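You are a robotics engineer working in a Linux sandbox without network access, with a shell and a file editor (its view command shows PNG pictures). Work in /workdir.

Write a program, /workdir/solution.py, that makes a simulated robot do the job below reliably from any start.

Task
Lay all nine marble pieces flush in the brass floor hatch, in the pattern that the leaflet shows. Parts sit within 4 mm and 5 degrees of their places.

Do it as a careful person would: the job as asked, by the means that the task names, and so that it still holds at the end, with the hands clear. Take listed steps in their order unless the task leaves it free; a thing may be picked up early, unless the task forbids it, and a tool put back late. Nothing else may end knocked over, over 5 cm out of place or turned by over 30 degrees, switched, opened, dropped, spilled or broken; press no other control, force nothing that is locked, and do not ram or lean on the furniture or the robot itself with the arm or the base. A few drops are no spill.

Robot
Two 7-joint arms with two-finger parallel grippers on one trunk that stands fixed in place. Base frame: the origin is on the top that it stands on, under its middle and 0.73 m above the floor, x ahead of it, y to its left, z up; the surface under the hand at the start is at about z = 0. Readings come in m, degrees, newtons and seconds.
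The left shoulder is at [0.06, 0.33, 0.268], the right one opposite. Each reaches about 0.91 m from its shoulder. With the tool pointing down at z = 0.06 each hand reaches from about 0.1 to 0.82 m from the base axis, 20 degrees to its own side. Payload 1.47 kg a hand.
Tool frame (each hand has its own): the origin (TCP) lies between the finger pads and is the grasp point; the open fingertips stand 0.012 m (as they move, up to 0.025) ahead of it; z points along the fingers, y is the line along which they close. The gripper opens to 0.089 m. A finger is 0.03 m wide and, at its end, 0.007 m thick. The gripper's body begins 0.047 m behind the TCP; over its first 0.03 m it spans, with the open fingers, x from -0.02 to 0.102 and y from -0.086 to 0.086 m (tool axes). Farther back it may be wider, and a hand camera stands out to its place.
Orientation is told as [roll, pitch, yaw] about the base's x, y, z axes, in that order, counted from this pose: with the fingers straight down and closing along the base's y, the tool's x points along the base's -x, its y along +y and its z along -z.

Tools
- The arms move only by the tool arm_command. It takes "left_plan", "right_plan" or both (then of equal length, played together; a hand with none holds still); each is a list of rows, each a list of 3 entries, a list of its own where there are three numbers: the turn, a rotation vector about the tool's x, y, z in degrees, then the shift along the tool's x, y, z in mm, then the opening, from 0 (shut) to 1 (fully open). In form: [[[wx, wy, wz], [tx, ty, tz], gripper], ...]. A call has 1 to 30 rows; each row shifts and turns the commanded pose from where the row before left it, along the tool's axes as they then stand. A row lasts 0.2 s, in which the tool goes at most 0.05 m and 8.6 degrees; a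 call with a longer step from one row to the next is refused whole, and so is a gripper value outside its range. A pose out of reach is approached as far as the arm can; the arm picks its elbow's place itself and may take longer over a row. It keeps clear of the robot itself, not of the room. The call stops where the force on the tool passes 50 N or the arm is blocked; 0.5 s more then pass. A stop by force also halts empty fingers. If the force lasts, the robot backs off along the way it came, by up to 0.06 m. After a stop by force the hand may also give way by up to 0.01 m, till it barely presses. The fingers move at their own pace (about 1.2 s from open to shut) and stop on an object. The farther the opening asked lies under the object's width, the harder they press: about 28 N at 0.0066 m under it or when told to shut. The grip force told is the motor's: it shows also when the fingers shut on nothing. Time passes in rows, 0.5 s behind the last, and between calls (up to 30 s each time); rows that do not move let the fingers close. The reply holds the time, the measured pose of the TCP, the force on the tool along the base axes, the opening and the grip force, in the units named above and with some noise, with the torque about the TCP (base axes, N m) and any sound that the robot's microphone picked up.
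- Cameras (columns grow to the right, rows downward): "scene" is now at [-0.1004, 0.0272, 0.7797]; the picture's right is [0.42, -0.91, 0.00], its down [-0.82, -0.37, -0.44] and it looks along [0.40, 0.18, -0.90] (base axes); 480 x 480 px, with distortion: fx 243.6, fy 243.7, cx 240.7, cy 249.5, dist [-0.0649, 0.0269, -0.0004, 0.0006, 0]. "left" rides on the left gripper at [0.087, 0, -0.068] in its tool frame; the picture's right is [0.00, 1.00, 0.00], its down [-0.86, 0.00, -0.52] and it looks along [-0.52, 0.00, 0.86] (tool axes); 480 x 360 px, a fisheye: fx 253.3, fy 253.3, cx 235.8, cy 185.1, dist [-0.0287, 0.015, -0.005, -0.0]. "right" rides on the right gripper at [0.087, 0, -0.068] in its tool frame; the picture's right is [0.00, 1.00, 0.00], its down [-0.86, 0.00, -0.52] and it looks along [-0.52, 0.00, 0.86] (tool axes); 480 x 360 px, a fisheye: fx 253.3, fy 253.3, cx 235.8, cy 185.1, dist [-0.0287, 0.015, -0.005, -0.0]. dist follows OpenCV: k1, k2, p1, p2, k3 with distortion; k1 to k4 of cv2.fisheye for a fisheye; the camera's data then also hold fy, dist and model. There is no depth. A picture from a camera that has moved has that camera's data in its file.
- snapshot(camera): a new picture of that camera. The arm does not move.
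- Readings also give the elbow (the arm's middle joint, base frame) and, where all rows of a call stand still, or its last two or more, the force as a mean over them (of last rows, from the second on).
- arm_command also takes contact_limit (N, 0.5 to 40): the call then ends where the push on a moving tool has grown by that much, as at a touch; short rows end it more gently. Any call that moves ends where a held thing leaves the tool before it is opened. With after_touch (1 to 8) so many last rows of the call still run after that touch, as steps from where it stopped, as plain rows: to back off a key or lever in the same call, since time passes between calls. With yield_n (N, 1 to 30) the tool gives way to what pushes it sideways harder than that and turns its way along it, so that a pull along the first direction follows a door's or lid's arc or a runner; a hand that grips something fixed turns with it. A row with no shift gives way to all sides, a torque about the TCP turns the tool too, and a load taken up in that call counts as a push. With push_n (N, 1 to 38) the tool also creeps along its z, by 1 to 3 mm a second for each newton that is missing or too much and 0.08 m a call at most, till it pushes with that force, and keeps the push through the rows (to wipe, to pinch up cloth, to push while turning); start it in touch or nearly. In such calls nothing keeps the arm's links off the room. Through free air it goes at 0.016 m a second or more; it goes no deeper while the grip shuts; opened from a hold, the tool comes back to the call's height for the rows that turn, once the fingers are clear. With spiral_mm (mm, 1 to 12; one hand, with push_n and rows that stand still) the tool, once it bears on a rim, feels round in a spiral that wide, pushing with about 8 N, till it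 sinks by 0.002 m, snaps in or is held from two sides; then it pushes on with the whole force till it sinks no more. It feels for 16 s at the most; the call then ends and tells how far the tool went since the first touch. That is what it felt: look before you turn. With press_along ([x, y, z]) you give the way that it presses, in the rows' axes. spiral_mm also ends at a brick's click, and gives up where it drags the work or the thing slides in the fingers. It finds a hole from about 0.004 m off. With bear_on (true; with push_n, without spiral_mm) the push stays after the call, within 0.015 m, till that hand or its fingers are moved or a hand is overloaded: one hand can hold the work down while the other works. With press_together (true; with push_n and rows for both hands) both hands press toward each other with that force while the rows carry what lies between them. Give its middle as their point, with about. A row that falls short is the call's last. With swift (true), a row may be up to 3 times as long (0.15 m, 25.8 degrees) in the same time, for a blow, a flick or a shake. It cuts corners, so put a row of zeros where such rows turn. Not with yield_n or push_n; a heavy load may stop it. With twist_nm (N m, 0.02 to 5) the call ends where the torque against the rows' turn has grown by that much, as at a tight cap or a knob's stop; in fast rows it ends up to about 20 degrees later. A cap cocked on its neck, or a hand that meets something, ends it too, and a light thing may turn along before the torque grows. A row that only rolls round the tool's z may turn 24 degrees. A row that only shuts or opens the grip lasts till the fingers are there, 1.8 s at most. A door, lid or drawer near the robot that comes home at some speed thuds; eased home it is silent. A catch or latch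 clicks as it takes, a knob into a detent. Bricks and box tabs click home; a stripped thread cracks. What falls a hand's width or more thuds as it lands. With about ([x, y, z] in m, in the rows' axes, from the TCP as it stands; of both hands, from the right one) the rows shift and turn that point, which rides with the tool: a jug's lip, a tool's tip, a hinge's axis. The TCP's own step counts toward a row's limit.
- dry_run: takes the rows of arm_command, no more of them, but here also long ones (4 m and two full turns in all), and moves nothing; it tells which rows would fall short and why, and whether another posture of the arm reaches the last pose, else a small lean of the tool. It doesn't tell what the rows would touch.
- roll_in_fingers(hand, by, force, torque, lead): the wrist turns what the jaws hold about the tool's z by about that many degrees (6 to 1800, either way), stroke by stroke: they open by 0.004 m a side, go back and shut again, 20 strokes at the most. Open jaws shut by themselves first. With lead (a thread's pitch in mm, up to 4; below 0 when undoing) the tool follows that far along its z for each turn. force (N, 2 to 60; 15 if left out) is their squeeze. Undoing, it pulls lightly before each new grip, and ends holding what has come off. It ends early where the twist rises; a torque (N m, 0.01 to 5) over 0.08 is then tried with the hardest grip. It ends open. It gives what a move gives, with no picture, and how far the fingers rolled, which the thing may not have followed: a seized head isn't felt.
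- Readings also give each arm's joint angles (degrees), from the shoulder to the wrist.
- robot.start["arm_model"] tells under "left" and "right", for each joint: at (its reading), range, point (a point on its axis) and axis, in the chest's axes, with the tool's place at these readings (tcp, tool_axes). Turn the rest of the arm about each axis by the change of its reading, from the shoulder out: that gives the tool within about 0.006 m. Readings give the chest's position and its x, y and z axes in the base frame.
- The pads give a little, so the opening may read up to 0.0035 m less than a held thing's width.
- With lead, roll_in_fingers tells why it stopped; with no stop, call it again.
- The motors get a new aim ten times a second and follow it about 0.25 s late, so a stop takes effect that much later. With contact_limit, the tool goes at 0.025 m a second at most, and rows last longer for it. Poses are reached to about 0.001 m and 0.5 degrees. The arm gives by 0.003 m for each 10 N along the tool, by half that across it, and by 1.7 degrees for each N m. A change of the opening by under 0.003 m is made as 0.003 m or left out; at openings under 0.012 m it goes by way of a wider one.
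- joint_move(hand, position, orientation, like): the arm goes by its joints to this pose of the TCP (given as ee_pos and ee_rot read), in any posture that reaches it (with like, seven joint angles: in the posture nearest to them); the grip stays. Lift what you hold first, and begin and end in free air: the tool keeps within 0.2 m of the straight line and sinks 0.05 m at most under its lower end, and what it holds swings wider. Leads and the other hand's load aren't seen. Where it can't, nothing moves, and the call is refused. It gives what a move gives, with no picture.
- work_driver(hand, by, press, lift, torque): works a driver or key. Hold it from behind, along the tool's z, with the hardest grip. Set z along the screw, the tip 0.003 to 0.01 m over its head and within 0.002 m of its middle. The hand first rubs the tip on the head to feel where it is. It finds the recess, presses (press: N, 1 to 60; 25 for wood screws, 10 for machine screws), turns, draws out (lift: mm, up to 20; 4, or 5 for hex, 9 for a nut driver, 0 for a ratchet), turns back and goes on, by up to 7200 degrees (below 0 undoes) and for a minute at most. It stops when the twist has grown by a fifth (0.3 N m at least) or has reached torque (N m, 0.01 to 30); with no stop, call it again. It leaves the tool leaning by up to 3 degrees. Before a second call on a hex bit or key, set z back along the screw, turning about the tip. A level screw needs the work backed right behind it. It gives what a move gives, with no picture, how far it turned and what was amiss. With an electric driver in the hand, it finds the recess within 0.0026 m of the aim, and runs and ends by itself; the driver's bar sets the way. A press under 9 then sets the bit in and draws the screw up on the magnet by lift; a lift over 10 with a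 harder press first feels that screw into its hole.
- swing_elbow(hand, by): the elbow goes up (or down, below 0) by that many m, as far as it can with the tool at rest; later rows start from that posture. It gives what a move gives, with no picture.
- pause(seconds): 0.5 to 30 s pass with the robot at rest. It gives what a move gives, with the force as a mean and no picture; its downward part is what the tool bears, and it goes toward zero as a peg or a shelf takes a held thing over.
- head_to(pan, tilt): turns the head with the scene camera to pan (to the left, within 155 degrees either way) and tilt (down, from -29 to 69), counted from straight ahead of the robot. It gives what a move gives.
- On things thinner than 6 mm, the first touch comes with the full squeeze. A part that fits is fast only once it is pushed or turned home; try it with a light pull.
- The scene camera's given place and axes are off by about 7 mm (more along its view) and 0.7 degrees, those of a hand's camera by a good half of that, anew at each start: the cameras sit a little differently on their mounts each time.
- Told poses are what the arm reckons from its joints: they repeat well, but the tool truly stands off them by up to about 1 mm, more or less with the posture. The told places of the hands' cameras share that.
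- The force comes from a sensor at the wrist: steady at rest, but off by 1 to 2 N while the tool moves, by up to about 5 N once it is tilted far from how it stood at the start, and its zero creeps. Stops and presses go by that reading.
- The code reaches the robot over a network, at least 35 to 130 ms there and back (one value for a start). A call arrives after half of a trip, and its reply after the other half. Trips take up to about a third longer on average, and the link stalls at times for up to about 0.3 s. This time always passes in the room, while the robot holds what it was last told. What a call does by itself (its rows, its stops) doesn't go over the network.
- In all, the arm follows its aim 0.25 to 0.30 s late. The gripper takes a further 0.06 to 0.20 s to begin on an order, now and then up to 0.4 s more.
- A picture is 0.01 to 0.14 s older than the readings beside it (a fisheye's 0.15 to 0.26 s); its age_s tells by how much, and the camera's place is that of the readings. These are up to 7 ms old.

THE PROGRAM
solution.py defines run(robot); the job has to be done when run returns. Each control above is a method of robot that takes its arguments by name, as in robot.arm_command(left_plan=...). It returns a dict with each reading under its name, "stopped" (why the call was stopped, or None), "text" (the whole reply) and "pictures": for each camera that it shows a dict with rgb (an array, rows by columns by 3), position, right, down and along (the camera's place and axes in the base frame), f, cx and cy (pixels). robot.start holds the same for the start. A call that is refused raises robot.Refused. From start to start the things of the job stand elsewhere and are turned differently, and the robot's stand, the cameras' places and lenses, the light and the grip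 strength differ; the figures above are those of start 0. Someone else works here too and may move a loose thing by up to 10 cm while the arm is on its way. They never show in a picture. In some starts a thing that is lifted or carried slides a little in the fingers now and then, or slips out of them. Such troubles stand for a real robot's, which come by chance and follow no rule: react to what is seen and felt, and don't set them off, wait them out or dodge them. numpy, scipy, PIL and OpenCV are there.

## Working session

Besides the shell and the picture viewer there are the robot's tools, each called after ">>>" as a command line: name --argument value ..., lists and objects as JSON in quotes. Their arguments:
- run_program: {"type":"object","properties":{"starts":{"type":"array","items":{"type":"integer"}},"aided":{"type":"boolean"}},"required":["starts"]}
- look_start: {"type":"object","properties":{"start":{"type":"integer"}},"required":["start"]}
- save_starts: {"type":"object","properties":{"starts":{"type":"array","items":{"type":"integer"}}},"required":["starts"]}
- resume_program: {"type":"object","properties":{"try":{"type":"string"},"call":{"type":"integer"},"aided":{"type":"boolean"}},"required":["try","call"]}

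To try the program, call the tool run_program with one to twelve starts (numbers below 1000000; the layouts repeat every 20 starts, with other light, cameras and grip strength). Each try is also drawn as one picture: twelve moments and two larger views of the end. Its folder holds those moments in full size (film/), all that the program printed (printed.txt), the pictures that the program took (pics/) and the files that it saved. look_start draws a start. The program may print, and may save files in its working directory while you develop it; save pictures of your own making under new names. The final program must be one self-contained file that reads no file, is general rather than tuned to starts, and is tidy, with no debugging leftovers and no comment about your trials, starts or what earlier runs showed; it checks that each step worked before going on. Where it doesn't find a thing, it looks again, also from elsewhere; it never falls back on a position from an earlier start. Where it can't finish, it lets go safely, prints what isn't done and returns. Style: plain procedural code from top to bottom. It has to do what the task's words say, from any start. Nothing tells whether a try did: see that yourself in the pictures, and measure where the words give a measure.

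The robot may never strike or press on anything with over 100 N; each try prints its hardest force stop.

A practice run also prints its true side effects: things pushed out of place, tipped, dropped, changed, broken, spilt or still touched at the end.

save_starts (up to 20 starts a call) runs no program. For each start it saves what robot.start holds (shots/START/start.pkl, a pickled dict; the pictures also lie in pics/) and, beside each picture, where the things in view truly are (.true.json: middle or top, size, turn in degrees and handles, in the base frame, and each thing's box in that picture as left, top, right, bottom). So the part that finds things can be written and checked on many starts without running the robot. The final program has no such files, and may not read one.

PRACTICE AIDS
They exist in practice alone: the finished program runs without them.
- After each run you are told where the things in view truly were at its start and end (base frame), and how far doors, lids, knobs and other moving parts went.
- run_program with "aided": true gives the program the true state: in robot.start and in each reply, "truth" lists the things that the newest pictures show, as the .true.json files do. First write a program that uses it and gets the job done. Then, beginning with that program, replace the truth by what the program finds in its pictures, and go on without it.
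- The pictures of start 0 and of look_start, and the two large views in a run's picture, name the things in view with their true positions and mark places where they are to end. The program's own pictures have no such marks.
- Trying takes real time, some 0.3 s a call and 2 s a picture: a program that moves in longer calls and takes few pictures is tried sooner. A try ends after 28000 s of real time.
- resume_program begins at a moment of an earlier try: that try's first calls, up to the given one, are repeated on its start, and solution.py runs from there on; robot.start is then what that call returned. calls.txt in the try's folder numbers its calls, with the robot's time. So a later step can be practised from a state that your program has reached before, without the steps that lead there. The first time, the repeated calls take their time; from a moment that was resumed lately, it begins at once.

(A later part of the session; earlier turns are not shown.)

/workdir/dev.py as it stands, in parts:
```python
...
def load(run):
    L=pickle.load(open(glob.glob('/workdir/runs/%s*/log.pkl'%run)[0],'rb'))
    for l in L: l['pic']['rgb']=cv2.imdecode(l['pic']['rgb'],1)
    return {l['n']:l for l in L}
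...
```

```bash
cd /workdir && wc -l src/*.py && cat src/f_handle.py
```

```text
  107 src/a_geom.py
  248 src/b_fit.py
  241 src/c_find.py
  317 src/d_move.py
  164 src/e_survey.py
  523 src/f_handle.py
  122 src/g_job.py
 1722 total


# ---------------------------------------------------------------- choosing a piece and a grasp

JAW_PLAY = 10 * MM
# The fingertips take only the top of a piece, so that its lower part can enter the hatch.
GRIP_DEPTH = 9 * MM
# The height of one piece on another on a board; the fingers go lower only slowly and by feel.
PILE_HEIGHT = 44 * MM
# Leans of the tool and depths of the grip: for cramped spots, and for pieces that lie half sunk between others.
OTHER_GRIPS = [(lean, 12 * MM) for lean in (15, -15, 30, 45)] + [(0, 5 * MM)]
# How far off its middle a piece may be taken.
OFFSETS = {"strip": MM * np.arange(-45, 46, 15), "white": MM * np.arange(-12, 13, 12),
           "black": MM * np.arange(-12, 13, 12), "diamond": [0.0]}


def grasp_pose(kind, turn, offset=0.0, lean=0.0, depth=GRIP_DEPTH):
    """The tool's pose in a piece's frame, with the fingertips that deep below the piece's top."""
    tip = THICK / 2 - depth + 15 * MM * abs(np.sin(np.radians(lean)))
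    return pose(yaw=turn) @ pose(offset, 0, tip, 0, lean) @ pose(z=fingertip_reach(WIDTH[kind])) @ DOWN


def leans_steeply(T):
    return tilt_of(T) > 20


def gripped_as(T):
    """The pose by which the tool is aimed at a piece.

    One that leans steeply is taken from straight above, and deeper. One that lies flat at about the height
    of the table's or a board's top is taken to lie on it.
    """
    if leans_steeply(T):
        return level_pose(T, T[2, 3] - 3 * MM)
    z = min((THICK / 2, BOARD_TOP + THICK / 2), key=lambda level: abs(level - T[2, 3]))
    return level_pose(T, z) if tilt_of(T) < 0.5 and abs(z - T[2, 3]) < 3 * MM else T


def opening_for(kind, T, grasp):
    """The opening with which the jaws pass down both sides of a piece."""
    return np.ptp(apply(inverse(gripped_as(T) @ grasp) @ T, corners(kind))[:, 1]) + JAW_PLAY


def finger_points(opening):
    """The room that the fingers need beside a piece, as points in the tool frame; only their ends are thin."""
    half, tip = opening / 2, fingertip_reach(opening - JAW_PLAY)
    finger = np.vstack([lattice((-15 * MM, 15 * MM), (half - 4 * MM, half + thick), (tip - start, tip - end), 6 * MM)
                        for thick, start, end in MM * np.array([(8, 0, 5), (12.5, 10.5, 42)])])
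    return np.vstack([finger, finger * [1, -1, 1]])


def trouble(hand, tool):
    """The awkwardness of a tool pose, and more for each failure with the wrist there or in that very pose."""
    near = [T for h, T in known["failed"] if h == hand and np.linalg.norm(wrist_of(T) - wrist_of(tool)) < 25 * MM]
    return awkwardness(hand, tool) + sum(2 + 1.5 * (mismatch(T, tool) < 20 * MM) for T in near)


def spins(kind):
    """The turns that leave a kind's outline as it is."""
    return [pose(yaw=turn) for turn in ((0, 90, 180, 270) if kind == "diamond" else (0,))]


def others_than(index):
    return laid_pieces() + known["loose"][:index] + known["loose"][index + 1:]


def turns_of(kind):
    return (0, 180) if kind == "strip" else (0, 90, 180, 270)


def room_for_fingers(kind, T, grasp, others):
    return room_by_pieces(apply(gripped_as(T) @ grasp, finger_points(opening_for(kind, T, grasp))), others)


def grasps_of(kind, T, others, grips):
    """The grasps on a piece that have room for the fingers, as (cost, grasp)."""
    grasps = []
    for turn, offset, (lean, depth) in itertools.product(turns_of(kind), OFFSETS[kind], grips):
        grasp = grasp_pose(kind, turn, offset, lean, depth)
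        room = room_for_fingers(kind, T, grasp, others)
        if room > 0 and tilt_of(gripped_as(T) @ grasp) < 50:
            cost = 2 * max(0.0, 1 - room / (5 * MM)) + 80 * abs(offset) + abs(lean) / 30 + 3 * (depth < GRIP_DEPTH)
            skew = opening_for(kind, T, grasp) - JAW_PLAY - WIDTH[kind]
            grasps.append((cost + tilt_of(T) / 100 + 0.3 * skew / MM, grasp))
    return grasps


def hatch_footprint():
    return apply(known["hatch"], at_height(RIM_OUTER * SQUARE, 0.0))[:, :2]


def best_plan(indices, places):
    """The best way to take one of the loose pieces to one of the places, as (piece, hand, grasp, place).

    A piece that can't go straight there is first fetched to a better spot; its place is then None.
    """
    plans = []
    for index in indices:
        kind, T = known["loose"][index]
        fitting = [place for place in places if PLACES[place][1] == kind and not leans_steeply(T)]
        for grips, targets in (([(0, GRIP_DEPTH)], fitting), (OTHER_GRIPS, [])):
            for cost, grasp in grasps_of(kind, T, others_than(index), grips):
                for hand in SIDE:
                    pick = cost + trouble(hand, gripped_as(T) @ grasp) + 0.3 * (hand != known["busy"])
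                    plans.append((pick + 8, index, hand, grasp, None))
                    for place in targets if pick < np.inf else ():
                        put = min(trouble(hand, in_hatch(PLACES[place][2] @ S @ grasp)) for S in spins(kind))
                        plans.append((pick + put, index, hand, grasp, place))
    best = min(plans, key=lambda plan: plan[0], default=(np.inf,))
    return best[1:] if best[0] < np.inf else None


# ---------------------------------------------------------------- picking

def sight_piece(views, index):
    """Measures a loose piece anew. Tells whether it still lies where and how it was thought to."""
    kind, before = known["loose"][index]
    T, support = fit_piece(views[-1:], kind, before, any_way_round=len(views) == 1)
    seen = support > 0.55 and sum(not has_colour(view, kind, T) for view in views) < 2
    if seen and len(views) > 1:
        T = fit_piece(views, kind, T)[0]
        seen = not sinks_into(kind, T, [piece for piece in laid_pieces() if piece[0] == kind])
    if not seen:
        known["doubted"].append(known["loose"].pop(index))
        note_pieces(views[-1:], around(before))
        return False
    known["loose"][index] = (kind, T)
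    return mismatch(level_pose(before, 0.0), level_pose(T, 0.0)) < 25 * MM and not stands(T)


def holding(hand, kind):
    return known["opening"][hand] < WIDTH[kind] and -5 * MM < reading(hand, "gripper_width") - WIDTH[kind] < 5.5 * MM


def viewpoint(hand, tool, number):
    """The poses to look from on the way to a grasp: from either side of the piece, then from close by."""
    distance, swing = ((0.11, 30), (0.07, -30), (0.04, 0))[number]
    wrist = wrist_angle(hand, tool)
    swung = backed_off(tool, distance) @ pose(yaw=wrist - np.clip(wrist + swing, 0, 360))
    spot = swung if awkwardness(hand, swung) < np.inf else backed_off(tool, distance)
    lowest = apply(spot, finger_points(known["opening"][hand]))[:, 2].min()
    return raised(spot, max(0.0, PILE_HEIGHT - lowest))


def pick(robot, hand, index, grasp):
    """Takes a piece that the hand hovers over. Gives its pose in the tool frame, or None."""
    (kind, T), views = known["loose"][index], []
    for number in range(3):
        if number > 0:
            move(robot, hand, [viewpoint(hand, gripped_as(T) @ grasp, number)], settle=1)
        views.append(look(robot, hand))
        if not sight_piece(views, index):
            return None
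        T = known["loose"][index][1]
    tool, known["opening"][hand] = gripped_as(T) @ grasp, opening_for(kind, T, grasp)
    if room_for_fingers(kind, T, grasp, others_than(index)) < -2 * MM:
        return None
    creep(robot, hand, [backed_off(tool, 22 * MM), tool])
    if mismatch(tool_pose(hand), tool) < 4 * MM:
        set_opening(robot, hand, WIDTH[kind] - 12 * MM)
        if holding(hand, kind):
            slide = step_of(inverse(tool) @ tool_pose(hand)) * [1, 0, 1, 0, 1, 0]
            move(robot, hand, [backed_off(tool, 12 * MM)], step=6 * MM)
            if holding(hand, kind):
                del known["loose"][index]
                return inverse(grasp @ nudge(slide))
        set_opening(robot, hand, opening_for(kind, T, grasp))
    move(robot, hand, [backed_off(tool_pose(hand), 45 * MM)], step=10 * MM)
    return None


def sight_held(view, kind, held):
    """Measures how the piece sits in the fingers, where it may have slid or pivoted. None if it isn't seen."""
    tool, axes = view["tool"], np.abs(held[:3, :3].T)
    best = (None, 0.45)
    for slide, sag, pivot, roll, bonus in ((1.0, 2.5, 1.5, 0.5, 0.0), (4, 4, 7, 3, -0.06)):
        doubt = np.concatenate([axes @ [slide, 0.7, sag] * MM, axes @ [roll, pivot, 0.5]])
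        T, support = fit([dict(view, clear=view["lens"])], EDGES[kind], tool @ held, doubt)
        seen = inverse(tool) @ T
        if support + bonus > best[1] and seen[2, 3] > held[2, 3] - 3 * MM:
            best = (seen, support + bonus)
    return best[0]


def let_go(robot, hand, kind):
    """Opens just so far that the piece slides down between the pads, and withdraws."""
    set_opening(robot, hand, WIDTH[kind] + 2.5 * MM)
    set_opening(robot, hand, WIDTH[kind] + 8 * MM)
    move(robot, hand, [backed_off(tool_pose(hand), 22 * MM)], step=11 * MM)


def lies_firm(outline):
    """Whether a piece with that footprint is well on a board or well off both, so that it can't tip over an edge."""
    core = (outline + outline.mean(0)) / 2
    return all(gap_between(outline, board) > 18 * MM
               or (core @ side_normals(board).T - (board * side_normals(board)).sum(1)).max() < -14 * MM
               for board in known["boards"].values())


def set_aside(robot, hand, kind, held):
    """Puts the held piece down on the nearest free spot where it is easy to take, or failing that where it is."""
    now = tool_pose(hand) @ held
    things = [footprint(k, T) for k, T in known["loose"]] + [hatch_footprint()]
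    spots = []
    for x in np.arange(0.18, 0.45, 0.015):
        for y in known["hatch"][1, 3] + np.arange(-0.36, 0.36, 0.015):
            for yaw in (yaw_of(now), yaw_of(now) + wrap(90 - yaw_of(now), 180)):
                T = pose(x, y, BOARD_TOP + THICK / 2, yaw)
                room = min(gap_between(footprint(kind, T), other) for other in things)
                if room > 22 * MM and lies_firm(footprint(kind, T)):
                    tool = T @ inverse(held)
                    ease = min(awkwardness(h, T @ grasp_pose(kind, turn)) for h in SIDE for turn in (0, 180))
                    spots.append((ease + awkwardness(hand, tool) + 3 * mismatch(now, T) - 10 * min(room, 0.04), tool))
    for _, tool in sorted(spots, key=lambda spot: spot[0])[:40:4]:
        if not holding(hand, kind):
            return
        if travel(robot, hand, raised(tool, 30 * MM), tool[2, 3] + 40 * MM, apply(held, corners(kind)), [tool]):
            break
    creep(robot, hand, [raised(tool_pose(hand), THICK / 2 - 2 * MM - (tool_pose(hand) @ held)[2, 3])], 2.5)
    if holding(hand, kind):
        known["loose"].append((kind, tool_pose(hand) @ held))
    let_go(robot, hand, kind)


# ---------------------------------------------------------------- laying

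# How far toward the middle of the hatch the pieces of each step enter, where there is room for that.
ENTRY_MARGIN = MM * np.array([2.0, 0.0, 2.5, 0.0, 0.0])
# Where a push on a piece's inner faces ends, in the piece's frame; x points back from the face.
PUSH_ENDS = {"strip": [pose(0, 11 * MM, 0, 90)],
             "white": [pose(-22.5 * MM, 2 * MM, 0, 180), pose(2 * MM, -22.5 * MM, 0, -90)],
             "black": [pose(-13.5 * MM, -13.5 * MM, 0, -135)], "diamond": []}
SHUT_TIPS = lattice((-15 * MM, 15 * MM), (-7 * MM, 7 * MM), (fingertip_reach(0.0), 0.0), 5 * MM)


def inward(T, by):
    return pose(*(-by * unit(T[:2, 3]))) @ T


def align(robot, hand, kind, held, target):
    """Brings the held piece to hover over the target, a pose in the hatch's frame.

    The first look is from further up and in, where the piece hides none of the hatch's walls.
    Gives the piece's pose in the tool frame, or None where it can't be laid as it is held.
    """
    for attempt in range(6):
        tool = in_hatch(target) @ inverse(held)
        hover = raised(tool, THICK + 4 * MM)
        way = mismatch(hover, tool_pose(hand))
        if tilt_of(tool) > 8:
            return None
        if attempt > 0 and way < (2 + attempt) * MM:
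            return held
        close = attempt > 0 and way < 40 * MM
        if close:
            arrived = move(robot, hand, [raised(hover, 5 * MM), hover], 3 * MM, settle=1, contact_limit=4)
        else:
            overview = raised(in_hatch(inward(target, 12 * MM)) @ inverse(held), 2 * THICK + 4 * MM)
            arrived = travel(robot, hand, overview, CARRY_HEIGHT, apply(held, corners(kind)), [tool])
        if not arrived or not holding(hand, kind):
            return None
        view = look(robot, hand)
        held = sight_held(view, kind, held)
        if held is None:
            return None
        hatch_seen = follow_hatch(cover(view, apply(view["tool"] @ held, corners(kind))), (1.2 if close else 3) * MM)
        if not hatch_seen and not close:
            return None
    return None


def seat(robot, hand, kind, goal):
    """Lowers the held piece to the goal, giving way to what pushes it sideways. Tells whether it got there."""
    move(robot, hand, [raised_to(goal, tool_pose(hand)[2, 3] - MM)], settle=3)
    free = wrench(hand)
    creep(robot, hand, [goal])
    aim, felt, stalls = goal.copy(), np.zeros(6), 0
    for push in range(12):
        x, y, z = tool_pose(hand)[:3, 3]
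        aim = pose(yaw=2 * felt[5]) @ aim
        aim[:3, 3] = x + 0.25 * MM * felt[0], y + 0.25 * MM * felt[1], max(goal[2, 3], z - (2.2 + 0.15 * push) * MM)
        move(robot, hand, [aim], 1.5 * MM, settle=3)
        felt, height = wrench(hand) - free, tool_pose(hand)[2, 3]
        sideways, tipping = np.linalg.norm(felt[:2]), np.linalg.norm(felt[3:5])
        stalls = stalls + 1 if height > z - 0.2 * MM else 0
        if not holding(hand, kind) or tipping > 0.27 or felt[2] > 13:
            return False
        if height < goal[2, 3] + 1.2 * MM and felt[2] < 3.5 and sideways < 2.5 and tipping < 0.12:
            return True
        if stalls == 3:
            break
    return False


def fingertip(T, heading, height):
    """The tool's pose with its shut fingertips over a pose in the hatch's frame, that high over the rim."""
    x, y, _ = in_hatch(T)[:3, 3]
    return upright(x, y, RIM_TOP + height + fingertip_reach(0.0), heading)


def press_home(robot, hand, place):
    """Presses on a place with shut fingers. Tells whether a piece lies there level with the rim."""
    flush = fingertip(inward(PLACES[place][2], 2 * MM), heading_of(tool_pose(hand)), 0.0)
    set_opening(robot, hand, 0.0)
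    creep(robot, hand, [raised(flush, 18 * MM), raised(flush, 8 * MM)], 4, 3 * MM)
    for force in (10, 22):
        creep(robot, hand, [raised(flush, -force * 0.35 * MM)], force)
        proud = tool_pose(hand)[2, 3] - flush[2, 3]
        if proud < 1.5 * MM:
            break
    move(robot, hand, [raised(flush, max(proud, 0.0) + 12 * MM)])
    return abs(proud) < 1.8 * MM


def snug(robot, hand, place):
    """Pushes a piece in the hatch out against the rim or the border, wherever the fingertips fit beside it.

    Tells whether it got there.
    """
    _, kind, T = PLACES[place]
    for face in PUSH_ENDS[kind]:
        ways = []
        for turn, half in ((90, 7 * MM), (-90, 7 * MM), (0, 15 * MM), (180, 15 * MM)):
            heading = yaw_of(in_hatch(T @ face)) + turn
            start, end = (fingertip(T @ face @ pose(x=half + gap), heading, -7 * MM) for gap in (12 * MM, 0.0))
            if room_by_pieces(apply(start, SHUT_TIPS), laid_pieces(but=place)) > 2 * MM:
                ways.append((awkwardness(hand, end) + 5 * mismatch(start, tool_pose(hand)), start, end))
        cost, start, end = min(ways, key=lambda way: way[0], default=(np.inf, None, None))
        if cost == np.inf:
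            continue
        known["opening"][hand] = 0.0
        over = raised(start, 19 * MM)
        if not travel(robot, hand, over, over[2, 3], onward=[start]):
            continue
        if creep(robot, hand, [start], 4, 3 * MM):
            for _ in range(3):
                if creep(robot, hand, [end], 6) or apart(tool_pose(hand), end) < 2 * MM:
                    break
        short = np.linalg.norm((tool_pose(hand) - end)[:3, 3])
        move(robot, hand, [pose(*(0.25 * (start - end)[:3, 3])) @ raised(tool_pose(hand), by) for by in (0.0, 19 * MM)])
        if short > 4 * MM:
            return False
    return True


def make_flush(robot, hand, place):
    """Presses the piece under the hand home and pushes it outward; where both work, its place counts as filled."""
    move(robot, hand, [raised_to(tool_pose(hand), RIM_TOP + THICK + 30 * MM)])
    if press_home(robot, hand, place) and snug(robot, hand, place):
        known["laid"].append(place)


def lay(robot, hand, kind, held, place):
    """Brings the held piece into its place and lets go of it there, or else somewhere safe."""
    step, _, T = PLACES[place]
    entry = inward(T, ENTRY_MARGIN[step])
    spin = min(spins(kind), key=lambda S: trouble(hand, in_hatch(entry @ S) @ inverse(held)))
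    tips = box([-15 * MM, 15 * MM], [-WIDTH[kind] / 2, WIDTH[kind] / 2], [fingertip_reach(WIDTH[kind])])
    for x, y in MM * np.array([(0, 0), (0, 0), (1.5, 0), (-1.5, 0), (0, 1.5), (0, -1.5)]):
        target = entry @ pose(x, y) @ spin
        seen = align(robot, hand, kind, held, target)
        if seen is None:
            break
        held = seen
        tool = in_hatch(target) @ inverse(held)
        lift = RIM_TOP + 1.5 * MM - apply(tool, tips)[:, 2].min()
        if lift > THICK - 3 * MM:
            break
        if seat(robot, hand, kind, raised(tool, lift)):
            let_go(robot, hand, kind)
        if not holding(hand, kind):
            break
        move(robot, hand, [raised_to(tool_pose(hand), tool[2, 3] + THICK + 8 * MM)], 5 * MM)
    if holding(hand, kind):
        known["failed"].append((hand, in_hatch(T @ spin) @ inverse(held)))
        set_aside(robot, hand, kind, held)
        for other in known["laid"]:
            snug(robot, hand, other)
    elif apart(tool_pose(hand) @ held, in_hatch(T)) < 10 * MM:
        make_flush(robot, hand, place)


# ---------------------------------------------------------------- pieces that went astray

def lies_at(kind, T, place):
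    """Whether a loose piece lies in a place, or is about to drop into it."""
    _, wanted, goal = PLACES[place]
    turn = min(abs(wrap(yaw_of(in_hatch(goal @ S)) - yaw_of(T))) for S in spins(wanted))
    return kind == wanted and apart(T, in_hatch(goal)) < 9 * MM and turn < 10 and T[2, 3] < RIM_TOP + 3 * MM


def hover_over(robot, kind, T):
    """Brings shut fingertips over a piece's middle. Gives the hand and the tool's pose at the touch, or None twice."""
    x, y, z = upper_face(kind, T)[:3, 3]
    ways = [(hand, upright(x, y, z + fingertip_reach(0.0), yaw_of(T) + turn)) for hand in SIDE for turn in (0, 180)]
    hand, tool = min(ways, key=lambda way: trouble(*way) + 0.3 * (way[0] != known["busy"]))
    known["failed"].append((hand, tool))
    if awkwardness(hand, tool) == np.inf or not take_turn(robot, hand):
        return None, None
    known["opening"][hand] = 0.0
    arrived = travel(robot, hand, raised(tool, 25 * MM), 0.1, onward=[tool])
    return (hand, tool) if arrived else (None, None)


def press_on(robot, kind, T, place):
    """Makes a piece flush that lies in or just over its place."""
    hand, _ = hover_over(robot, kind, T)
    if hand is not None:
        make_flush(robot, hand, place)


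def touch(robot, kind, T):
    """Sets shut fingertips on a piece. Gives the hand, or None where it doesn't get there or feels nothing."""
    hand, tool = hover_over(robot, kind, T)
    if hand is None:
        known["doubted"].append((kind, T))
    elif creep(robot, hand, [raised(tool, -10 * MM if stands(T) else -5 * MM)], 3, 2 * MM):
        known["doubted"] += [(kind, T)] * 2
        move(robot, hand, [raised(tool, 25 * MM)])
    else:
        return hand
    return None


def waist_of(kind):
    return at_height(along_outline(OUTLINE[kind], 8 * MM)[0], -5 * MM)


def best_drag(kind, T, others):
    """The shortest free way to where a piece leaves room for the fingers, other than those already tried."""
    waist = waist_of(kind)

    def gain(shift):
        moved = pose(*shift) @ T
        fingers = max(room_for_fingers(kind, moved, grasp_pose(kind, turn, offset), others) - 0.05 * abs(offset)
                      for turn in turns_of(kind)[:2] for offset in OFFSETS[kind])
        way = min(room_by_pieces(apply(pose(*(shift * share)) @ T, waist), others) for share in (0.3, 0.6, 1))
        leaflet = room_by_leaflet(apply(moved, waist)) - 20 * MM
        tried = sum(apart(T, start) < 20 * MM and unit(shift) @ unit(past) > 0.5 for start, past in known["dragged"])
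        return min(fingers, 5 * MM) + 3 * min(way, leaflet, 0.0) - 0.08 * np.linalg.norm(shift) - 15 * MM * tried

    headings = np.append(yaw_of(T) + np.arange(0, 360, 22.5), yaw_of(known["hatch"]) + np.arange(0, 360, 90))
    shifts = [length * MM * pose(yaw=heading)[:2, 0] for length in (8, 16, 24, 35, 50, 70) for heading in headings]
    return max(shifts, key=gain)


def drag_clear(robot, index):
    """Drags a piece that leaves no room for the fingers by its top."""
    shift = best_drag(*known["loose"][index], others_than(index))
    kind, T = known["loose"].pop(index)
    hand = touch(robot, kind, T)
    if hand is not None:
        known["dragged"].append((T, shift))
        pressed = raised(tool_pose(hand), -2 * MM)
        move(robot, hand, [pressed], settle=1)
        move(robot, hand, [pose(*(1.25 * shift)) @ pressed], 3 * MM, contact_limit=15)
        move(robot, hand, [raised(tool_pose(hand), 30 * MM)])


def topple(robot, index, toward=None):
    """Pushes a piece that stands on its side over by its upper edge, that way or else to where it has more room."""
    others = others_than(index)
    kind, T = known["loose"].pop(index)

    def room(side):
        points = np.vstack([apply(T, waist_of(kind)) + by * side for by in (15 * MM, 35 * MM)])
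        return min(room_by_pieces(points, others), room_by_leaflet(points))

    way = max((T[:3, 2], -T[:3, 2]), key=room if toward is None else toward.dot)
    hand = touch(robot, kind, T)
    if hand is not None:
        over = raised(tool_pose(hand), 6 * MM)
        behind = pose(*(-22 * MM * way)) @ over
        if creep(robot, hand, [over, behind], 4, 3 * MM):
            creep(robot, hand, [raised(behind, -10 * MM)])
            creep(robot, hand, [pose(*(32 * MM * way)) @ raised(tool_pose(hand), MM)], 6)
        move(robot, hand, [raised(tool_pose(hand), 30 * MM)])


def upside_down(view, held):
    """Whether the held diamond turns up its underside, where the edges have a wide bevel instead of a fine one."""
    held = sight_held(view, "diamond", held)
    if held is None:
        return False
    facing = max((held @ S for S in spins("diamond")), key=lambda T: T[0, 0])
    edge = view["tool"] @ facing @ pose(WIDTH["diamond"] / 2, 0, THICK / 2, pitch=45)
    across = np.linspace(-4.4, 4.4, 41)
    pixels = to_pixels(view, apply(edge, MM * box(across, np.linspace(-10, 10, 40), [0])).reshape(41, 4, 10, 3))
    profiles = sample(view["image"], pixels, cv2.INTER_CUBIC).mean(2).reshape(41, -1)

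    def misfit(bevel, start, blur):
        steps = [np.tanh((across - at) / blur) for at in (start, start + bevel)]
        shading = [np.ones(41), across, np.minimum(across - start, 0)]
        return np.linalg.lstsq(np.column_stack(steps + shading), profiles, rcond=None)[1].sum()

    fine, wide = (min(misfit(bevel, start, blur) for start in np.arange(-2.6, 0.7, 0.1) for blur in (0.2, 0.35, 0.5))
                  for bevel in (0.7, 1.8))
    return fine > 1.2 * wide


def turn_over(robot, hand):
    """Leans the held diamond so far that it drops on its side when let go, and then pushes it on over.

    It leans across the arm, which keeps the wrist off the table, and where the forearm is clear of the leaflet.
    """
    known["turnovers"] += 1
    grasp = grasp_pose("diamond", 0)
    spots = [pose(x, known["hatch"][1, 3] + y) for x in (0.27, 0.3, 0.33) for y in (-0.25, -0.2, 0.2, 0.25)]
    tools = [spot @ pose(z=BOARD_TOP + 19 * MM, yaw=bearing(hand, spot) + turn, pitch=68) @ grasp
             for spot in spots for turn in (90, -90)]
    for tool in sorted(tools, key=lambda tool: awkwardness(hand, tool)):
        forearm = np.linspace(wrist_of(tool), SHOULDER[hand], 10)
        clear = awkwardness(hand, tool) < np.inf and room_by_leaflet(forearm) > 0.09
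        if clear and holding(hand, "diamond") and travel(robot, hand, raised(tool, 25 * MM), onward=[tool]):
            creep(robot, hand, [tool], 8, MM)
            let_go(robot, hand, "diamond")
            known["doubted"] = []
            search(robot, "diamond")
            standing = [index for index, (kind, T) in enumerate(known["loose"]) if kind == "diamond" and stands(T)]
            if standing:
                topple(robot, standing[0], -tool[:3, 2])
            return
    set_aside(robot, hand, "diamond", inverse(grasp))
```

```bash
cd /workdir && cat src/d_move.py
```

```text
# ---------------------------------------------------------------- moving the hands

SIDE = {"left": 1, "right": -1}
OTHER = {"left": "right", "right": "left"}
SHOULDER = {hand: np.array([0.06, 0.33 * side, 0.268]) for hand, side in SIDE.items()}
DOWN = np.diag([-1.0, 1.0, -1.0, 1.0])
FULL_OPENING = 89 * MM
CARRY_HEIGHT = 0.078
# At this height the fingers pass over the leaflet and the wrist stays under the shelf on the wall.
TOP_HEIGHT = 0.3
# An arm's usual joint angles when it reaches toward the middle of the table.
POSTURE = [40, -5, 0, 115, 0, 65, -50]

# What the program knows: the last reading and the busy hand; each hand's opening, its camera's mount and how red
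# brass looks to it; the poses of the hatch and the leaflet; the boards; the loose pieces and the filled places;
# finds that a closer look did not bear out, tool poses that failed, and the drags, presses and turnovers made.
known = {}


def reading(hand, name):
    return known["reading"][hand + "_" + name]


def wrench(hand):
    return np.concatenate([reading(hand, "wrist_force"), reading(hand, "wrist_torque")])


def tool_pose(hand):
    roll, pitch, yaw = reading(hand, "ee_rot")
    return pose(*reading(hand, "ee_pos"), yaw, pitch, roll) @ DOWN


def upright(x, y, z, heading, lean=0.0):
    """A tool pose pointing down; with lean the camera's side rises."""
    return pose(x, y, z, heading, lean) @ DOWN


def heading_of(tool):
    return yaw_of(tool @ DOWN)


def raised(T, by):
    return pose(z=by) @ T


def raised_to(T, height):
    return raised(T, max(0.0, height - T[2, 3]))


def backed_off(tool, by):
    return tool @ pose(z=-by)


def mismatch(a, b):
    """How far two poses are apart, with a turn counted at an arm of 0.1 m."""
    step = step_of(inverse(a) @ b)
    return np.linalg.norm(step[:3]) + 0.1 * np.linalg.norm(step[3:])


def bearing(hand, tool):
    x, y = tool[:2, 3] - SHOULDER[hand][:2]
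    return np.degrees(np.arctan2(y, x))


def wrist_angle(hand, tool):
    """Where the wrist stands in its one turn of travel, from 0 to 360."""
    return (heading_of(tool) - bearing(hand, tool)) % 360


def interpolate(hand, waypoints, step=40 * MM, turn_step=8.0):
    """Poses from the tool through the waypoints.

    The tool leans by the shortest way, and turns about its own axis the way round that the wrist allows.
    """
    path = [tool_pose(hand)]
    wrist = 180 + SIDE[hand] * reading(hand, "joint angles")[6]
    wrist += wrap(wrist_angle(hand, path[0]) - wrist)
    for goal in waypoints:
        start = path[-1]
        x, y, z = (inverse(start) @ goal)[:3, 2]
        lean = unit(np.array([0, 0, 0, -y, x, 0])) * np.arctan2(np.hypot(x, y), z)
        turn = -yaw_of(inverse(start @ nudge(lean)) @ goal)
        wrist += turn - wrap(bearing(hand, goal) - bearing(hand, start))
        detour = 360 * (int(wrist < -12) - int(wrist > 372)) * (mismatch(start, goal) > 40 * MM)
        turn, wrist = turn + detour, wrist + detour
        distance = np.linalg.norm(goal[:3, 3] - start[:3, 3])
        count = int(np.ceil(max(distance / step, (abs(turn) + np.degrees(np.linalg.norm(lean))) / turn_step) - 1e-6))
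        for share in np.arange(1, count + 1) / max(count, 1):
            T = start @ nudge(lean * share) @ pose(yaw=-turn * share)
            T[:3, 3] = start[:3, 3] + share * (goal[:3, 3] - start[:3, 3])
            path.append(T)
    return path


def rows_of(path, opening):
    steps = [step_of(inverse(a) @ b) for a, b in zip(path, path[1:])]
    grip = float(np.clip(opening / FULL_OPENING, 0, 1))
    return [[np.degrees(s[3:]).tolist(), (s[:3] / MM).tolist(), grip] for s in steps]


def move(robot, hand, waypoints, step=40 * MM, settle=0, **limits):
    """Moves through the waypoints and rests for settle rows. Tells whether the hand got there unhindered."""
    path = interpolate(hand, waypoints, step)
    path += [path[-1]] * settle
    for first in range(0, len(path) - 1, 30):
        part = path[first:first + 31]
        known["reading"] = robot.arm_command(**{hand + "_plan": rows_of(part, known["opening"][hand])}, **limits)
        if known["reading"]["stopped"] or mismatch(part[-1], tool_pose(hand)) > 12 * MM:
            return False
    return True


def creep(robot, hand, waypoints, force=3.0, step=1.5 * MM):
    """Moves slowly and stops at a touch. Tells whether nothing was touched."""
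    return move(robot, hand, waypoints, step, contact_limit=force)


def set_opening(robot, hand, opening):
    known["opening"][hand] = opening
    move(robot, hand, [], settle=1)


def in_reach(robot, hand, waypoints):
    path = interpolate(hand, waypoints, 80 * MM, 30.0)
    if len(path) > 31:
        path = interpolate(hand, waypoints, 300 * MM, 90.0)
    if len(path) < 2:
        return True
    try:
        return "fall short" not in robot.dry_run(**{hand + "_plan": rows_of(path, known["opening"][hand])})["text"]
    except robot.Refused:
        return False


def look(robot, hand):
    picture = robot.snapshot(camera=hand)["pictures"][hand]
    view = make_view(picture, known["mount"][hand], tool_pose(hand), reading(hand, "gripper_width"))
    return dict(view, brass=known["brass"][hand])


def look_from_head(robot):
    return dict(make_view(robot.snapshot(camera="scene")["pictures"]["scene"]), brass=BRASS_REDNESS)


def gate(hand):
    """A high pose in front of the hand's own shoulder, where the elbow swings freely."""
    return upright(0.3, 0.27 * SIDE[hand], TOP_HEIGHT, 90 * SIDE[hand])


def rest(hand):
    return upright(0.22, 0.58 * SIDE[hand], TOP_HEIGHT, 90 * SIDE[hand])


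def parked(hand):
    return mismatch(tool_pose(hand), rest(hand)) < 15 * MM


def raise_elbow(robot, hand):
    known["reading"] = robot.swing_elbow(hand=hand, by=0.3)


def wrist_flipped(hand):
    return reading(hand, "joint angles")[5] < 0


def unwind(robot, hand):
    """Turns the raised arm's joints back to the usual posture, at a reach where that hardly moves the tool."""
    position, heading = [0.4, 0.04 * SIDE[hand], TOP_HEIGHT], 90 * SIDE[hand]
    if not wrist_flipped(hand):
        move(robot, hand, [upright(*position, heading)])
    try:
        known["reading"] = robot.joint_move(hand=hand, position=position, orientation=[0, 0, heading], like=POSTURE)
    except robot.Refused as refusal:
        print("The arm keeps its posture:", refusal)
        move(robot, hand, [upright(*position, heading_of(tool_pose(hand)))])


def park(robot, hand):
    """Takes the hand up and out to its own side, in the usual posture. Tells whether it got there."""
    for _ in range(3):
        if parked(hand):
            break
        move(robot, hand, [raised_to(tool_pose(hand), TOP_HEIGHT)])
        usual = not wrist_flipped(hand) and move(robot, hand, [gate(hand)]) and reading(hand, "joint angles")[1] < 0
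        if not usual and tool_pose(hand)[2, 3] > 0.2:
            unwind(robot, hand)
        if move(robot, hand, [gate(hand), rest(hand)]):
            raise_elbow(robot, hand)
    return parked(hand)


def take_turn(robot, hand):
    """Parks the other hand, and brings this one forward if it is parked or its arm has wound itself round.

    Tells whether the other hand is out of the way.
    """
    if not park(robot, OTHER[hand]):
        return False
    known["busy"] = hand
    if reading(hand, "joint angles")[0] > 170 or reading(hand, "joint angles")[2] > 120 or wrist_flipped(hand):
        park(robot, hand)
    if parked(hand):
        move(robot, hand, [gate(hand)])
        raise_elbow(robot, hand)
    return True


# ---------------------------------------------------------------- keeping clear

def lattice(xs, ys, zs, spacing):
    return box(*(np.linspace(a, b, 2 + int(abs(b - a) / spacing)) for a, b in (xs, ys, zs)))


# The gripper's knuckles, its camera and the wrist, as points in the tool frame.
HAND_BODY = np.vstack([lattice((-0.02, 0.02), (-0.086, 0.086), (-0.047, -0.11), 0.03),
                       lattice((0.02, 0.105), (-0.04, 0.04), (-0.047, -0.12), 0.03),
                       lattice((-0.045, 0.045), (-0.05, 0.05), (-0.11, -0.3), 0.05)])


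def distance_to(points, outline, T, bottom, top):
    """How far the points keep from a prism on the outline; below 0 where one is inside."""
    local = apply(inverse(T), points)
    normals = side_normals(outline)
    beside = (local[:, :2] @ normals.T - (outline * normals).sum(1)).max(1)
    return np.maximum(beside, np.maximum(bottom - local[:, 2], local[:, 2] - top)).min()


def room_by_leaflet(points):
    section = np.array([[0.0, 0.0], [0.193, 0.0], LEAFLET[2, ::2]])
    return distance_to(points, section, known["leaflet"] @ pose(roll=90), -0.21, 0.21)


def room_by_robot(hand, points):
    """How far the points keep from the arm's own foot, from the other arm and from the head's post."""
    columns = np.array([SHOULDER[hand][:2], SHOULDER[OTHER[hand]][:2], [0.0, 0.0]])
    return (np.linalg.norm(points[:, None, :2] - columns, axis=2) - [0.066, 0.1, 0.05]).min()


def room_by_pieces(points, pieces):
    """How far the points keep from the pieces (kind, pose), from the hatch's walls and from the boards.

    The boards count as a little lower than they are, since a fingertip may come down on one.
    """
    wall = np.array([[RIM_OUTER, RIM_OUTER], [WALL, RIM_OUTER], [WALL, -RIM_OUTER], [RIM_OUTER, -RIM_OUTER]])
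    room = [distance_to(points, wall, known["hatch"] @ pose(yaw=yaw), -RIM_TOP, 0.0) for yaw in (0, 90, 180, 270)]
    room += [distance_to(points, board, np.eye(4), -1.0, BOARD_TOP - 2.5 * MM) for board in known["boards"].values()]
    return min(room + [distance_to(points, OUTLINE[kind], T, -THICK / 2, THICK / 2) for kind, T in pieces])


def wrist_of(tool):
    return tool[:3, 3] - 0.247 * tool[:3, 2]


def room_in_reach(hand, tool):
    """How far the wrist keeps from the arm's folded and stretched limits, and from the other arm."""
    own, other = wrist_of(tool) - SHOULDER[hand], wrist_of(tool) - SHOULDER[OTHER[hand]]
    span = np.hypot(np.hypot(*own[:2]) - 0.076, own[2])
    return min(span - 0.095, 0.645 - span, np.hypot(*other[:2]) - 0.24)


def awkwardness(hand, tool):
    """Small for a tool pose with room to spare, more as it gets tight, infinite where it can't be."""
    body = apply(tool, HAND_BODY)
    leaflet, reach, columns = room_by_leaflet(body), room_in_reach(hand, tool), room_by_robot(hand, body)
    floor = body[:, 2].min() - 33 * MM
    if leaflet < 5 * MM or reach < 0 or columns < 0 or floor < 0:
        return np.inf
    wrist = abs(wrist_angle(hand, tool) - 180)
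    shortfalls = [1 - leaflet / 0.06, 1 - reach / 0.04, 1 - columns / 0.04, 1 - floor / 0.025, (wrist - 155) / 40]
    return sum(max(0.0, s) for s in shortfalls) + np.hypot(*(tool[:3, 3] - SHOULDER[hand])[:2])


def take_route(robot, hand, goal, height, load, onward):
    """Goes to the goal by the first route, at that height or more, that is clear and in reach."""
    start, body = tool_pose(hand), np.vstack([HAND_BODY, load])
    at_start, at_goal = (room_by_leaflet(apply(T, body)) for T in (start, goal))
    if at_goal < 3 * MM:
        return False

    def is_clear(route):
        """The hand keeps off the leaflet, and doesn't dip toward the table as it turns."""
        path, level = interpolate(hand, route), min(route[0][2, 3], route[-2][2, 3])
        lowest = min(apply(T, body)[:, 2].min() for T in path if T[2, 3] > level - MM)
        floor = min([45 * MM] + [apply(T, body)[:, 2].min() for T in (route[0], route[-2])])
        room = min(room_by_leaflet(apply(T, body)) for T in path)
        return lowest > floor - 5 * MM and room > min(27 * MM, at_start, at_goal) - 2 * MM

    middle = (start[1, 3] + goal[1, 3]) / 2
    spots = [(0.3, start[1, 3]), (0.26, middle), (0.27, 0.05), (0.3, middle)]
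    for level in (height, max(height, 0.15), TOP_HEIGHT):
        up, over = (raised_to(T, level) for T in (start, goal))
        turns = [[upright(*spot, up[2, 3], heading_of(T)) for T in (start, goal)] for spot in spots]
        clear = list(filter(is_clear, [[up] + turn + [over, goal] for turn in [[]] + turns]))
        for route in clear[:1] + clear[1:][-1:]:
            if in_reach(robot, hand, route + list(onward)):
                return move(robot, hand, route, settle=1)
    return False


def travel(robot, hand, goal, height=CARRY_HEIGHT, load=np.zeros((0, 3)), onward=()):
    """Goes to the goal at that height or more. Tells whether the hand got there.

    The load is what the hand holds, as points in the tool frame; the onward poses have to be in reach too.
    An elbow that a reach close to the shoulder has swung aside is set upright before a long way.
    """
    start = tool_pose(hand)
    elbow = apply(pose(yaw=-bearing(hand, start)), reading(hand, "elbow") - SHOULDER[hand])
    if abs(elbow[1]) > 0.13 and apart(start, goal) > 0.08:
        height, spot = max(height, CARRY_HEIGHT), start.copy()
        spot[:3, 3] = *gate(hand)[:2, 3], max(height, start[2, 3])
        if take_route(robot, hand, spot, height, load, ()):
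            raise_elbow(robot, hand)
        elif known["reading"]["stopped"]:
            return False
    return take_route(robot, hand, goal, height, load, onward)
```

```bash
cd /workdir && ls runs | tail -5; ls runs/044* | head -20; cat q; cat p
```

```text
044_start251
044_start253
044_start255
044_start257
044_start258
runs/044_start240:
calls.txt
film
film.png
joints.pkl
log.pkl
pics
printed.txt
solution.py

runs/044_start241:
calls.txt
film
film.png
joints.pkl
log.pkl
pics
printed.txt
solution.py

#!/bin/bash
# q RUN START fromcall tocall
W=${W:-230} /workdir/p $1 $2 | awk -v a=$3 -v b=$4 '{ if (match($0,/#[0-9]+/)) { n=substr($0,RSTART+1,RLENGTH-1)+0 } if (n>=a && n<=b) print }'
#!/bin/bash
# p RUN START [from] [to]
grep -v '^ *$' /workdir/runs/$1_start$2/printed.txt | sed -e 's/stopped in row [0-9]* (\(left\|right\) hand): //' -e 's/the force on the tool changed by as much as was asked.*/TOUCH/' -e 's/ r-\?0.0 p-\?0.0//g' | cut -c1-${W:-190} | sed -n "${3:-1},${4:-\$}p"
```

```bash
cd /workdir && sed -n '195,210p' runs/044_start241/calls.txt | cut -c1-400; python3 - <<'E'
import pickle
L=pickle.load(open('/workdir/runs/044_start241/log.pkl','rb'))
print(type(L),len(L))
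x=L[0] if isinstance(L,list) else L
print(type(x), x.keys() if isinstance(x,dict) else len(x))
J=pickle.load(open('/workdir/runs/044_start241/joints.pkl','rb'))
print(type(J),len(J), J[0])
for j in J:
    if isinstance(j,(list,tuple)) and isinstance(j[0],int) and 196<=j[0]<=208: print(j)
E
cat hooks.py | head -80
```

```text
195 328.4 s arm_command
196 329.4 s arm_command
197 330.5 s arm_command
198 331.9 s arm_command
199 334.0 s arm_command
200 336.1 s arm_command
201 336.9 s arm_command
202 337.1 s dry_run
203 338.1 s arm_command
204 340.1 s arm_command
205 342.2 s arm_command
206 343.3 s arm_command
207 344.3 s arm_command
208 344.7 s dry_run
209 344.8 s dry_run
210 350.7 s arm_command
<class 'list'> 92
<class 'dict'> dict_keys(['n', 'hand', 'tag', 'pic', 'truth', 'r', 'known'])
<class 'list'> 331 (1, 'left', 'arm_command', [0.4642, 0.1733, 0.3003], [-0.1, -0.2, 0.0], [78.5, -15.3, -51.2, 114.5, -12.2, 75.3, -148.5], [0.0911, 0.383, 0.5589], 'park')
(196, 'left', 'arm_command', [0.3061, 0.2236, 0.0489], [0.0, 0.2, 176.7], [-15.7, -22.4, 47.4, 168.0, 32.4, 31.5, -2.2], [-0.0049, 0.271, 0.552], 'set_opening')
(197, 'left', 'arm_command', [0.3053, 0.2238, 0.0711], [0.0, 0.2, 176.7], [-13.5, -29.0, 44.2, 167.3, 32.5, 38.8, -2.8], [-0.0371, 0.269, 0.5432], 'let_go')
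(198, 'left', 'arm_command', [0.3054, 0.2238, 0.071], [0.0, 0.2, 176.7], [-13.6, -28.9, 44.2, 167.3, 32.5, 38.7, -2.8], [-0.0371, 0.269, 0.5432], 'set_opening')
(199, 'left', 'arm_command', [0.3061, 0.2213, 0.0538], [0.0, 0.2, 176.7], [-14.9, -23.7, 46.7, 167.7, 32.3, 33.1, -1.9], [-0.0119, 0.271, 0.5509], 'creep')
(200, 'left', 'arm_command', [0.3063, 0.2208, 0.0469], [0.0, 0.2, 176.7], [-15.5, -21.5, 47.7, 167.9, 31.9, 30.7, -1.4], [-0.001, 0.2731, 0.554], 'creep')
(201, 'left', 'arm_command', [0.3047, 0.2219, 0.0587], [0.2, -0.3, 176.7], [-14.2, -25.2, 45.5, 167.5, 32.2, 35.3, -2.2], [-0.0191, 0.271, 0.549], 'press_home')
(203, 'left', 'arm_command', [0.3034, 0.1924, 0.0578], [0.0, 0.1, 175.7], [-12.9, -23.1, 49.6, 165.5, 32.1, 34.1, 2.7], [-0.0128, 0.2721, 0.5509], 'take_route')
(204, 'left', 'arm_command', [0.3031, 0.1935, 0.0396], [0.0, 0.1, 175.7], [-15.3, -17.5, 52.3, 166.3, 30.5, 28.0, 3.9], [0.0151, 0.2748, 0.5569], 'creep')
(205, 'left', 'arm_command', [0.3038, 0.2031, 0.039], [0.0, 0.1, 175.7], [-15.4, -18.0, 50.8, 167.0, 30.6, 27.9, 2.1], [0.0139, 0.2751, 0.557], 'creep')
(206, 'left', 'arm_command', [0.3043, 0.2044, 0.0395], [0.0, 0.1, 175.7], [-15.4, -18.1, 50.5, 167.1, 30.7, 27.9, 1.8], [0.0139, 0.2751, 0.557], 'creep')
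(207, 'left', 'arm_command', [0.3048, 0.2015, 0.0591], [0.0, 0.3, 175.7], [-12.7, -23.8, 47.8, 166.2, 31.9, 34.3, 1.1], [-0.0151, 0.2731, 0.5499], 'snug')


# ---- development recorder
import pickle as _pk, time as _tm, traceback as _tb, sys as _sys
_J=[]; _LOG=[]; _N=[0]; _TRUTH=[None]
_KIND={'amber border strip':'strip','white marble tile':'white','black marble tile':'black','amber diamond':'diamond','floor hatch':'hatch','leaflet':'leaflet'}
def _d(T):
    if isinstance(T,np.ndarray) and T.shape==(4,4):
        if T[2,2]<0: T=T@DOWN
        e=Rotation.from_matrix(T[:3,:3]).as_euler('xyz',degrees=True)
        return '[%.1f %.1f %.1f|y%.1f r%.1f p%.1f]'%(*(T[:3,3]*1000),e[2],e[0],e[1])
    if isinstance(T,dict): return 'view%s'%T.get('n','') if 'image' in T else '{'+', '.join('%s:%s'%(k,_d(v)) for k,v in T.items())+'}'
    if isinstance(T,(list,tuple)): return '('+', '.join(_d(x) for x in T)+')'
    if isinstance(T,(float,np.floating)): return '%.4g'%T
    if isinstance(T,np.ndarray): return str(np.round(T,4).tolist()) if T.size<4 else 'arr'
    if hasattr(T,'Refused'): return ''
    return str(T)
class _Rob:
    def __init__(s,r): s.r=r; s.start=r.start; s.Refused=r.Refused
    def __getattr__(s,name):
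        def f(**kw):
            out=getattr(s.r,name)(**kw); _N[0]+=1
            if name=='snapshot':
                h=kw['camera']
                _LOG.append(dict(n=_N[0],hand=h,tag=_sys._getframe(2).f_code.co_name,pic=out['pictures'][h],truth=out.get('truth'),r={k:v for k,v in known['reading'].items() if k not in('pictures','text','truth')},
                    known=_pk.loads(_pk.dumps({k:v for k,v in known.items() if k!='reading'}))))
                if out.get('truth'):
                    now={}
                    for t in out['truth']:
                        if t['name'] in _KIND: now[(_KIND[t['name']],tuple(t['centre']),t['yaw'],t['tilt'])]=1
                    if _TRUTH[0] is None: _TRUTH[0]={}
                    new=[k for k in now if k not in _TRUTH[0]]; _TRUTH[0].update(now)
                    if new: print('   #%d TRUTH'%_N[0],new)
            elif name=='dry_run':
                if 'fall short' in out['text']: print('   #%d dry'%_N[0],out['text'][:200])
            elif name in('arm_command','joint_move','swing_elbow'):
                h=kw.get('hand') or ('left' if 'left_plan' in kw else 'right')
                _J.append((_N[0],h,name,list(out[h+'_ee_pos']),list(out[h+'_ee_rot']),list(out[h+'_joint angles']),list(out[h+'_elbow']),_sys._getframe(2).f_code.co_name))
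                if out['stopped'] or 'sound' in out['text'] or 'heard' in out['text'] or 'fall short' in out['text'] or 'fell short' in out['text']:
                    print('   #%d'%_N[0],name,h,out[h+'_ee_pos'],'w',out[h+'_gripper_width'],'F',out[h+'_wrist_force'],(out['stopped'] or '')[:110],[l for l in out['text'].split('\n') if 'sound' in l or 'heard' in l or 'short' in l])
            return out
        return f
def _watch(name,after=None):
    g=globals()[name]
    def f(*a,**k):
        r=g(*a,**k)
        print('#%d'%_N[0],name,_d([x for x in a if not isinstance(x,_Rob)]),'->',_d(r),after() if after else '')
        return r
    globals()[name]=f
_make=make_view
def make_view(*a,**k):
    return dict(_make(*a,**k),n=_N[0])
for _n,_a in _WATCH: 
    if _n in globals(): _watch(_n,_a)
_run=run
def run(robot):
    t=_tm.time()
    try: _run(_Rob(robot))
    except Exception: print(_tb.format_exc())
    print('END calls',_N[0],'real',round(_tm.time()-t),'laid',known['laid'])
    for l in _LOG: l['pic']=dict(l['pic'],rgb=cv2.imencode('.png',l['pic']['rgb'])[1])
    _pk.dump(_LOG,open('log.pkl','wb')); _pk.dump(_J,open('joints.pkl','wb'))
    print(' '*3000)
```

```bash
cd /workdir && grep -l "passed its limit" runs/*/printed.txt | while read f; do echo "$f: $(grep -o 'passed its limit at [0-9]* N' $f | tr '\n' ';')"; done | tail -30; echo; cat src/g_job.py
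```

```text
runs/011_start3/printed.txt: passed its limit at 58 N;passed its limit at 55 N;
runs/015_start8/printed.txt: passed its limit at 123 N;
runs/018_start20/printed.txt: passed its limit at 54 N;
runs/024_start58/printed.txt: passed its limit at 50 N;
runs/027_start112/printed.txt: passed its limit at 69 N;
runs/027_start114/printed.txt: passed its limit at 73 N;passed its limit at 50 N;
runs/029_start119/printed.txt: passed its limit at 88 N;
runs/030_start122/printed.txt: passed its limit at 50 N;
runs/044_start241/printed.txt: passed its limit at 50 N;



# ---------------------------------------------------------------- the job

MOST_TRIES = 45


def get_ready(robot):
    """Finds the hatch, sets up both hand cameras and looks for the pieces. Tells whether the hatch was found."""
    for hand in ("left", "right", "left"):
        park(robot, hand)
    if not spot_hatch(robot):
        return False
    for hand in ("right", "left"):
        for _ in range(3):
            if calibrate(robot, hand):
                break
            park(robot, hand)
            spot_hatch(robot)
        survey(robot, hand)
    return True


def empty_places():
    return [place for place in range(len(PLACES)) if place not in known["laid"]]


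def carry_out(robot, index, hand, grasp, place):
    kind, T = known["loose"][index]
    tool = gripped_as(T) @ grasp
    if not take_turn(robot, hand):
        known["failed"].append((hand, tool))
        return
    known["opening"][hand] = opening_for(kind, T, grasp)
    first, *onward = [viewpoint(hand, tool, number) for number in range(3)] + [tool]
    if not travel(robot, hand, first, 0.11, onward=onward):
        known["failed"].append((hand, tool))
        park(robot, hand)
        return
    held = pick(robot, hand, index, grasp)
    if held is None:
        known["failed"].append((hand, tool))
    elif place is None:
        set_aside(robot, hand, kind, held)
    elif kind == "diamond" and known["turnovers"] < 4 and upside_down(look(robot, hand), held):
        turn_over(robot, hand)
    else:
        lay(robot, hand, kind, held, place)


def advance(robot):
    """One try at the leaflet's earliest unfinished step. Pieces that lie in the hatch's way come first."""
    step, kind, _ = PLACES[empty_places()[0]]
    places = [place for place in empty_places() if PLACES[place][0] == step]
    if missing(kind) > 0:
        search(robot, kind)
    astray = [i for i, (k, T) in enumerate(known["loose"]) if gap_between(footprint(k, T), hatch_footprint()) < -3 * MM]
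    wanted = astray or [i for i, (k, _) in enumerate(known["loose"]) if k == kind]
    for index in wanted:
        if stands(known["loose"][index][1]):
            topple(robot, index)
            return
    for index, place in itertools.product(astray, empty_places()):
        if lies_at(*known["loose"][index], place) and known["pressed"].count(place) < 2:
            known["pressed"].append(place)
            press_on(robot, *known["loose"].pop(index), place)
            return
    plan = best_plan(wanted, places)
    if plan is not None:
        carry_out(robot, *plan)
    elif wanted:
        drag_clear(robot, wanted[0])


def inspect(robot):
    """Looks at the hatch from three sides. A place counts as filled if its colour is right in all the views.

    Where the views disagree, the place is felt with the fingertips.
    """
    hand = known["busy"]
    x, y, _ = known["hatch"][:3, 3]
    views = look_from(robot, hand, [upright(x, y, 0.13, SIDE[hand] * heading) for heading in (0, 90, 150)])
    follows = any(follow_hatch(view) for view in views[::-1])
    for place, (kind, T) in list(zip(known["laid"], laid_pieces())):
        votes = sum(has_colour(view, kind, T) for view in views)
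        if votes < 3:
            known["laid"].remove(place)
            if votes > 0 or not follows:
                press_on(robot, kind, T, place)


def withdraw(robot, hand):
    """Sets down what the hand may still hold, and parks it."""
    width = reading(hand, "gripper_width")
    if width > known["opening"][hand] + 6 * MM:
        creep(robot, hand, [raised(tool_pose(hand), 25 * MM - tool_pose(hand)[2, 3])], 3, 3 * MM)
        set_opening(robot, hand, width + JAW_PLAY)
    park(robot, hand)


def run(robot):
    known.update(reading=robot.start, busy="left", hatch=None, leaflet=None, boards={},
                 loose=[], laid=[], doubted=[], failed=[], pressed=[], dragged=[], turnovers=0,
                 opening={hand: FULL_OPENING for hand in SIDE}, mount={hand: np.eye(4) for hand in SIDE},
                 brass={hand: BRASS_REDNESS for hand in SIDE})
    try:
        for _ in range(MOST_TRIES if get_ready(robot) else 0):
            advance(robot)
            if not empty_places():
                inspect(robot)
            if not empty_places():
                break
    except robot.Refused as refusal:
        print("The robot refused a call:", refusal)
    for hand in (known["busy"], OTHER[known["busy"]]):
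        withdraw(robot, hand)
    if known["hatch"] is None:
        print("Not done: the hatch or the leaflet was not found, and no piece is laid.")
    elif empty_places():
        print("Not done: these pieces are not laid:", ", ".join(PLACES[place][1] for place in empty_places()))
    else:
        print("All nine pieces are laid.")
```

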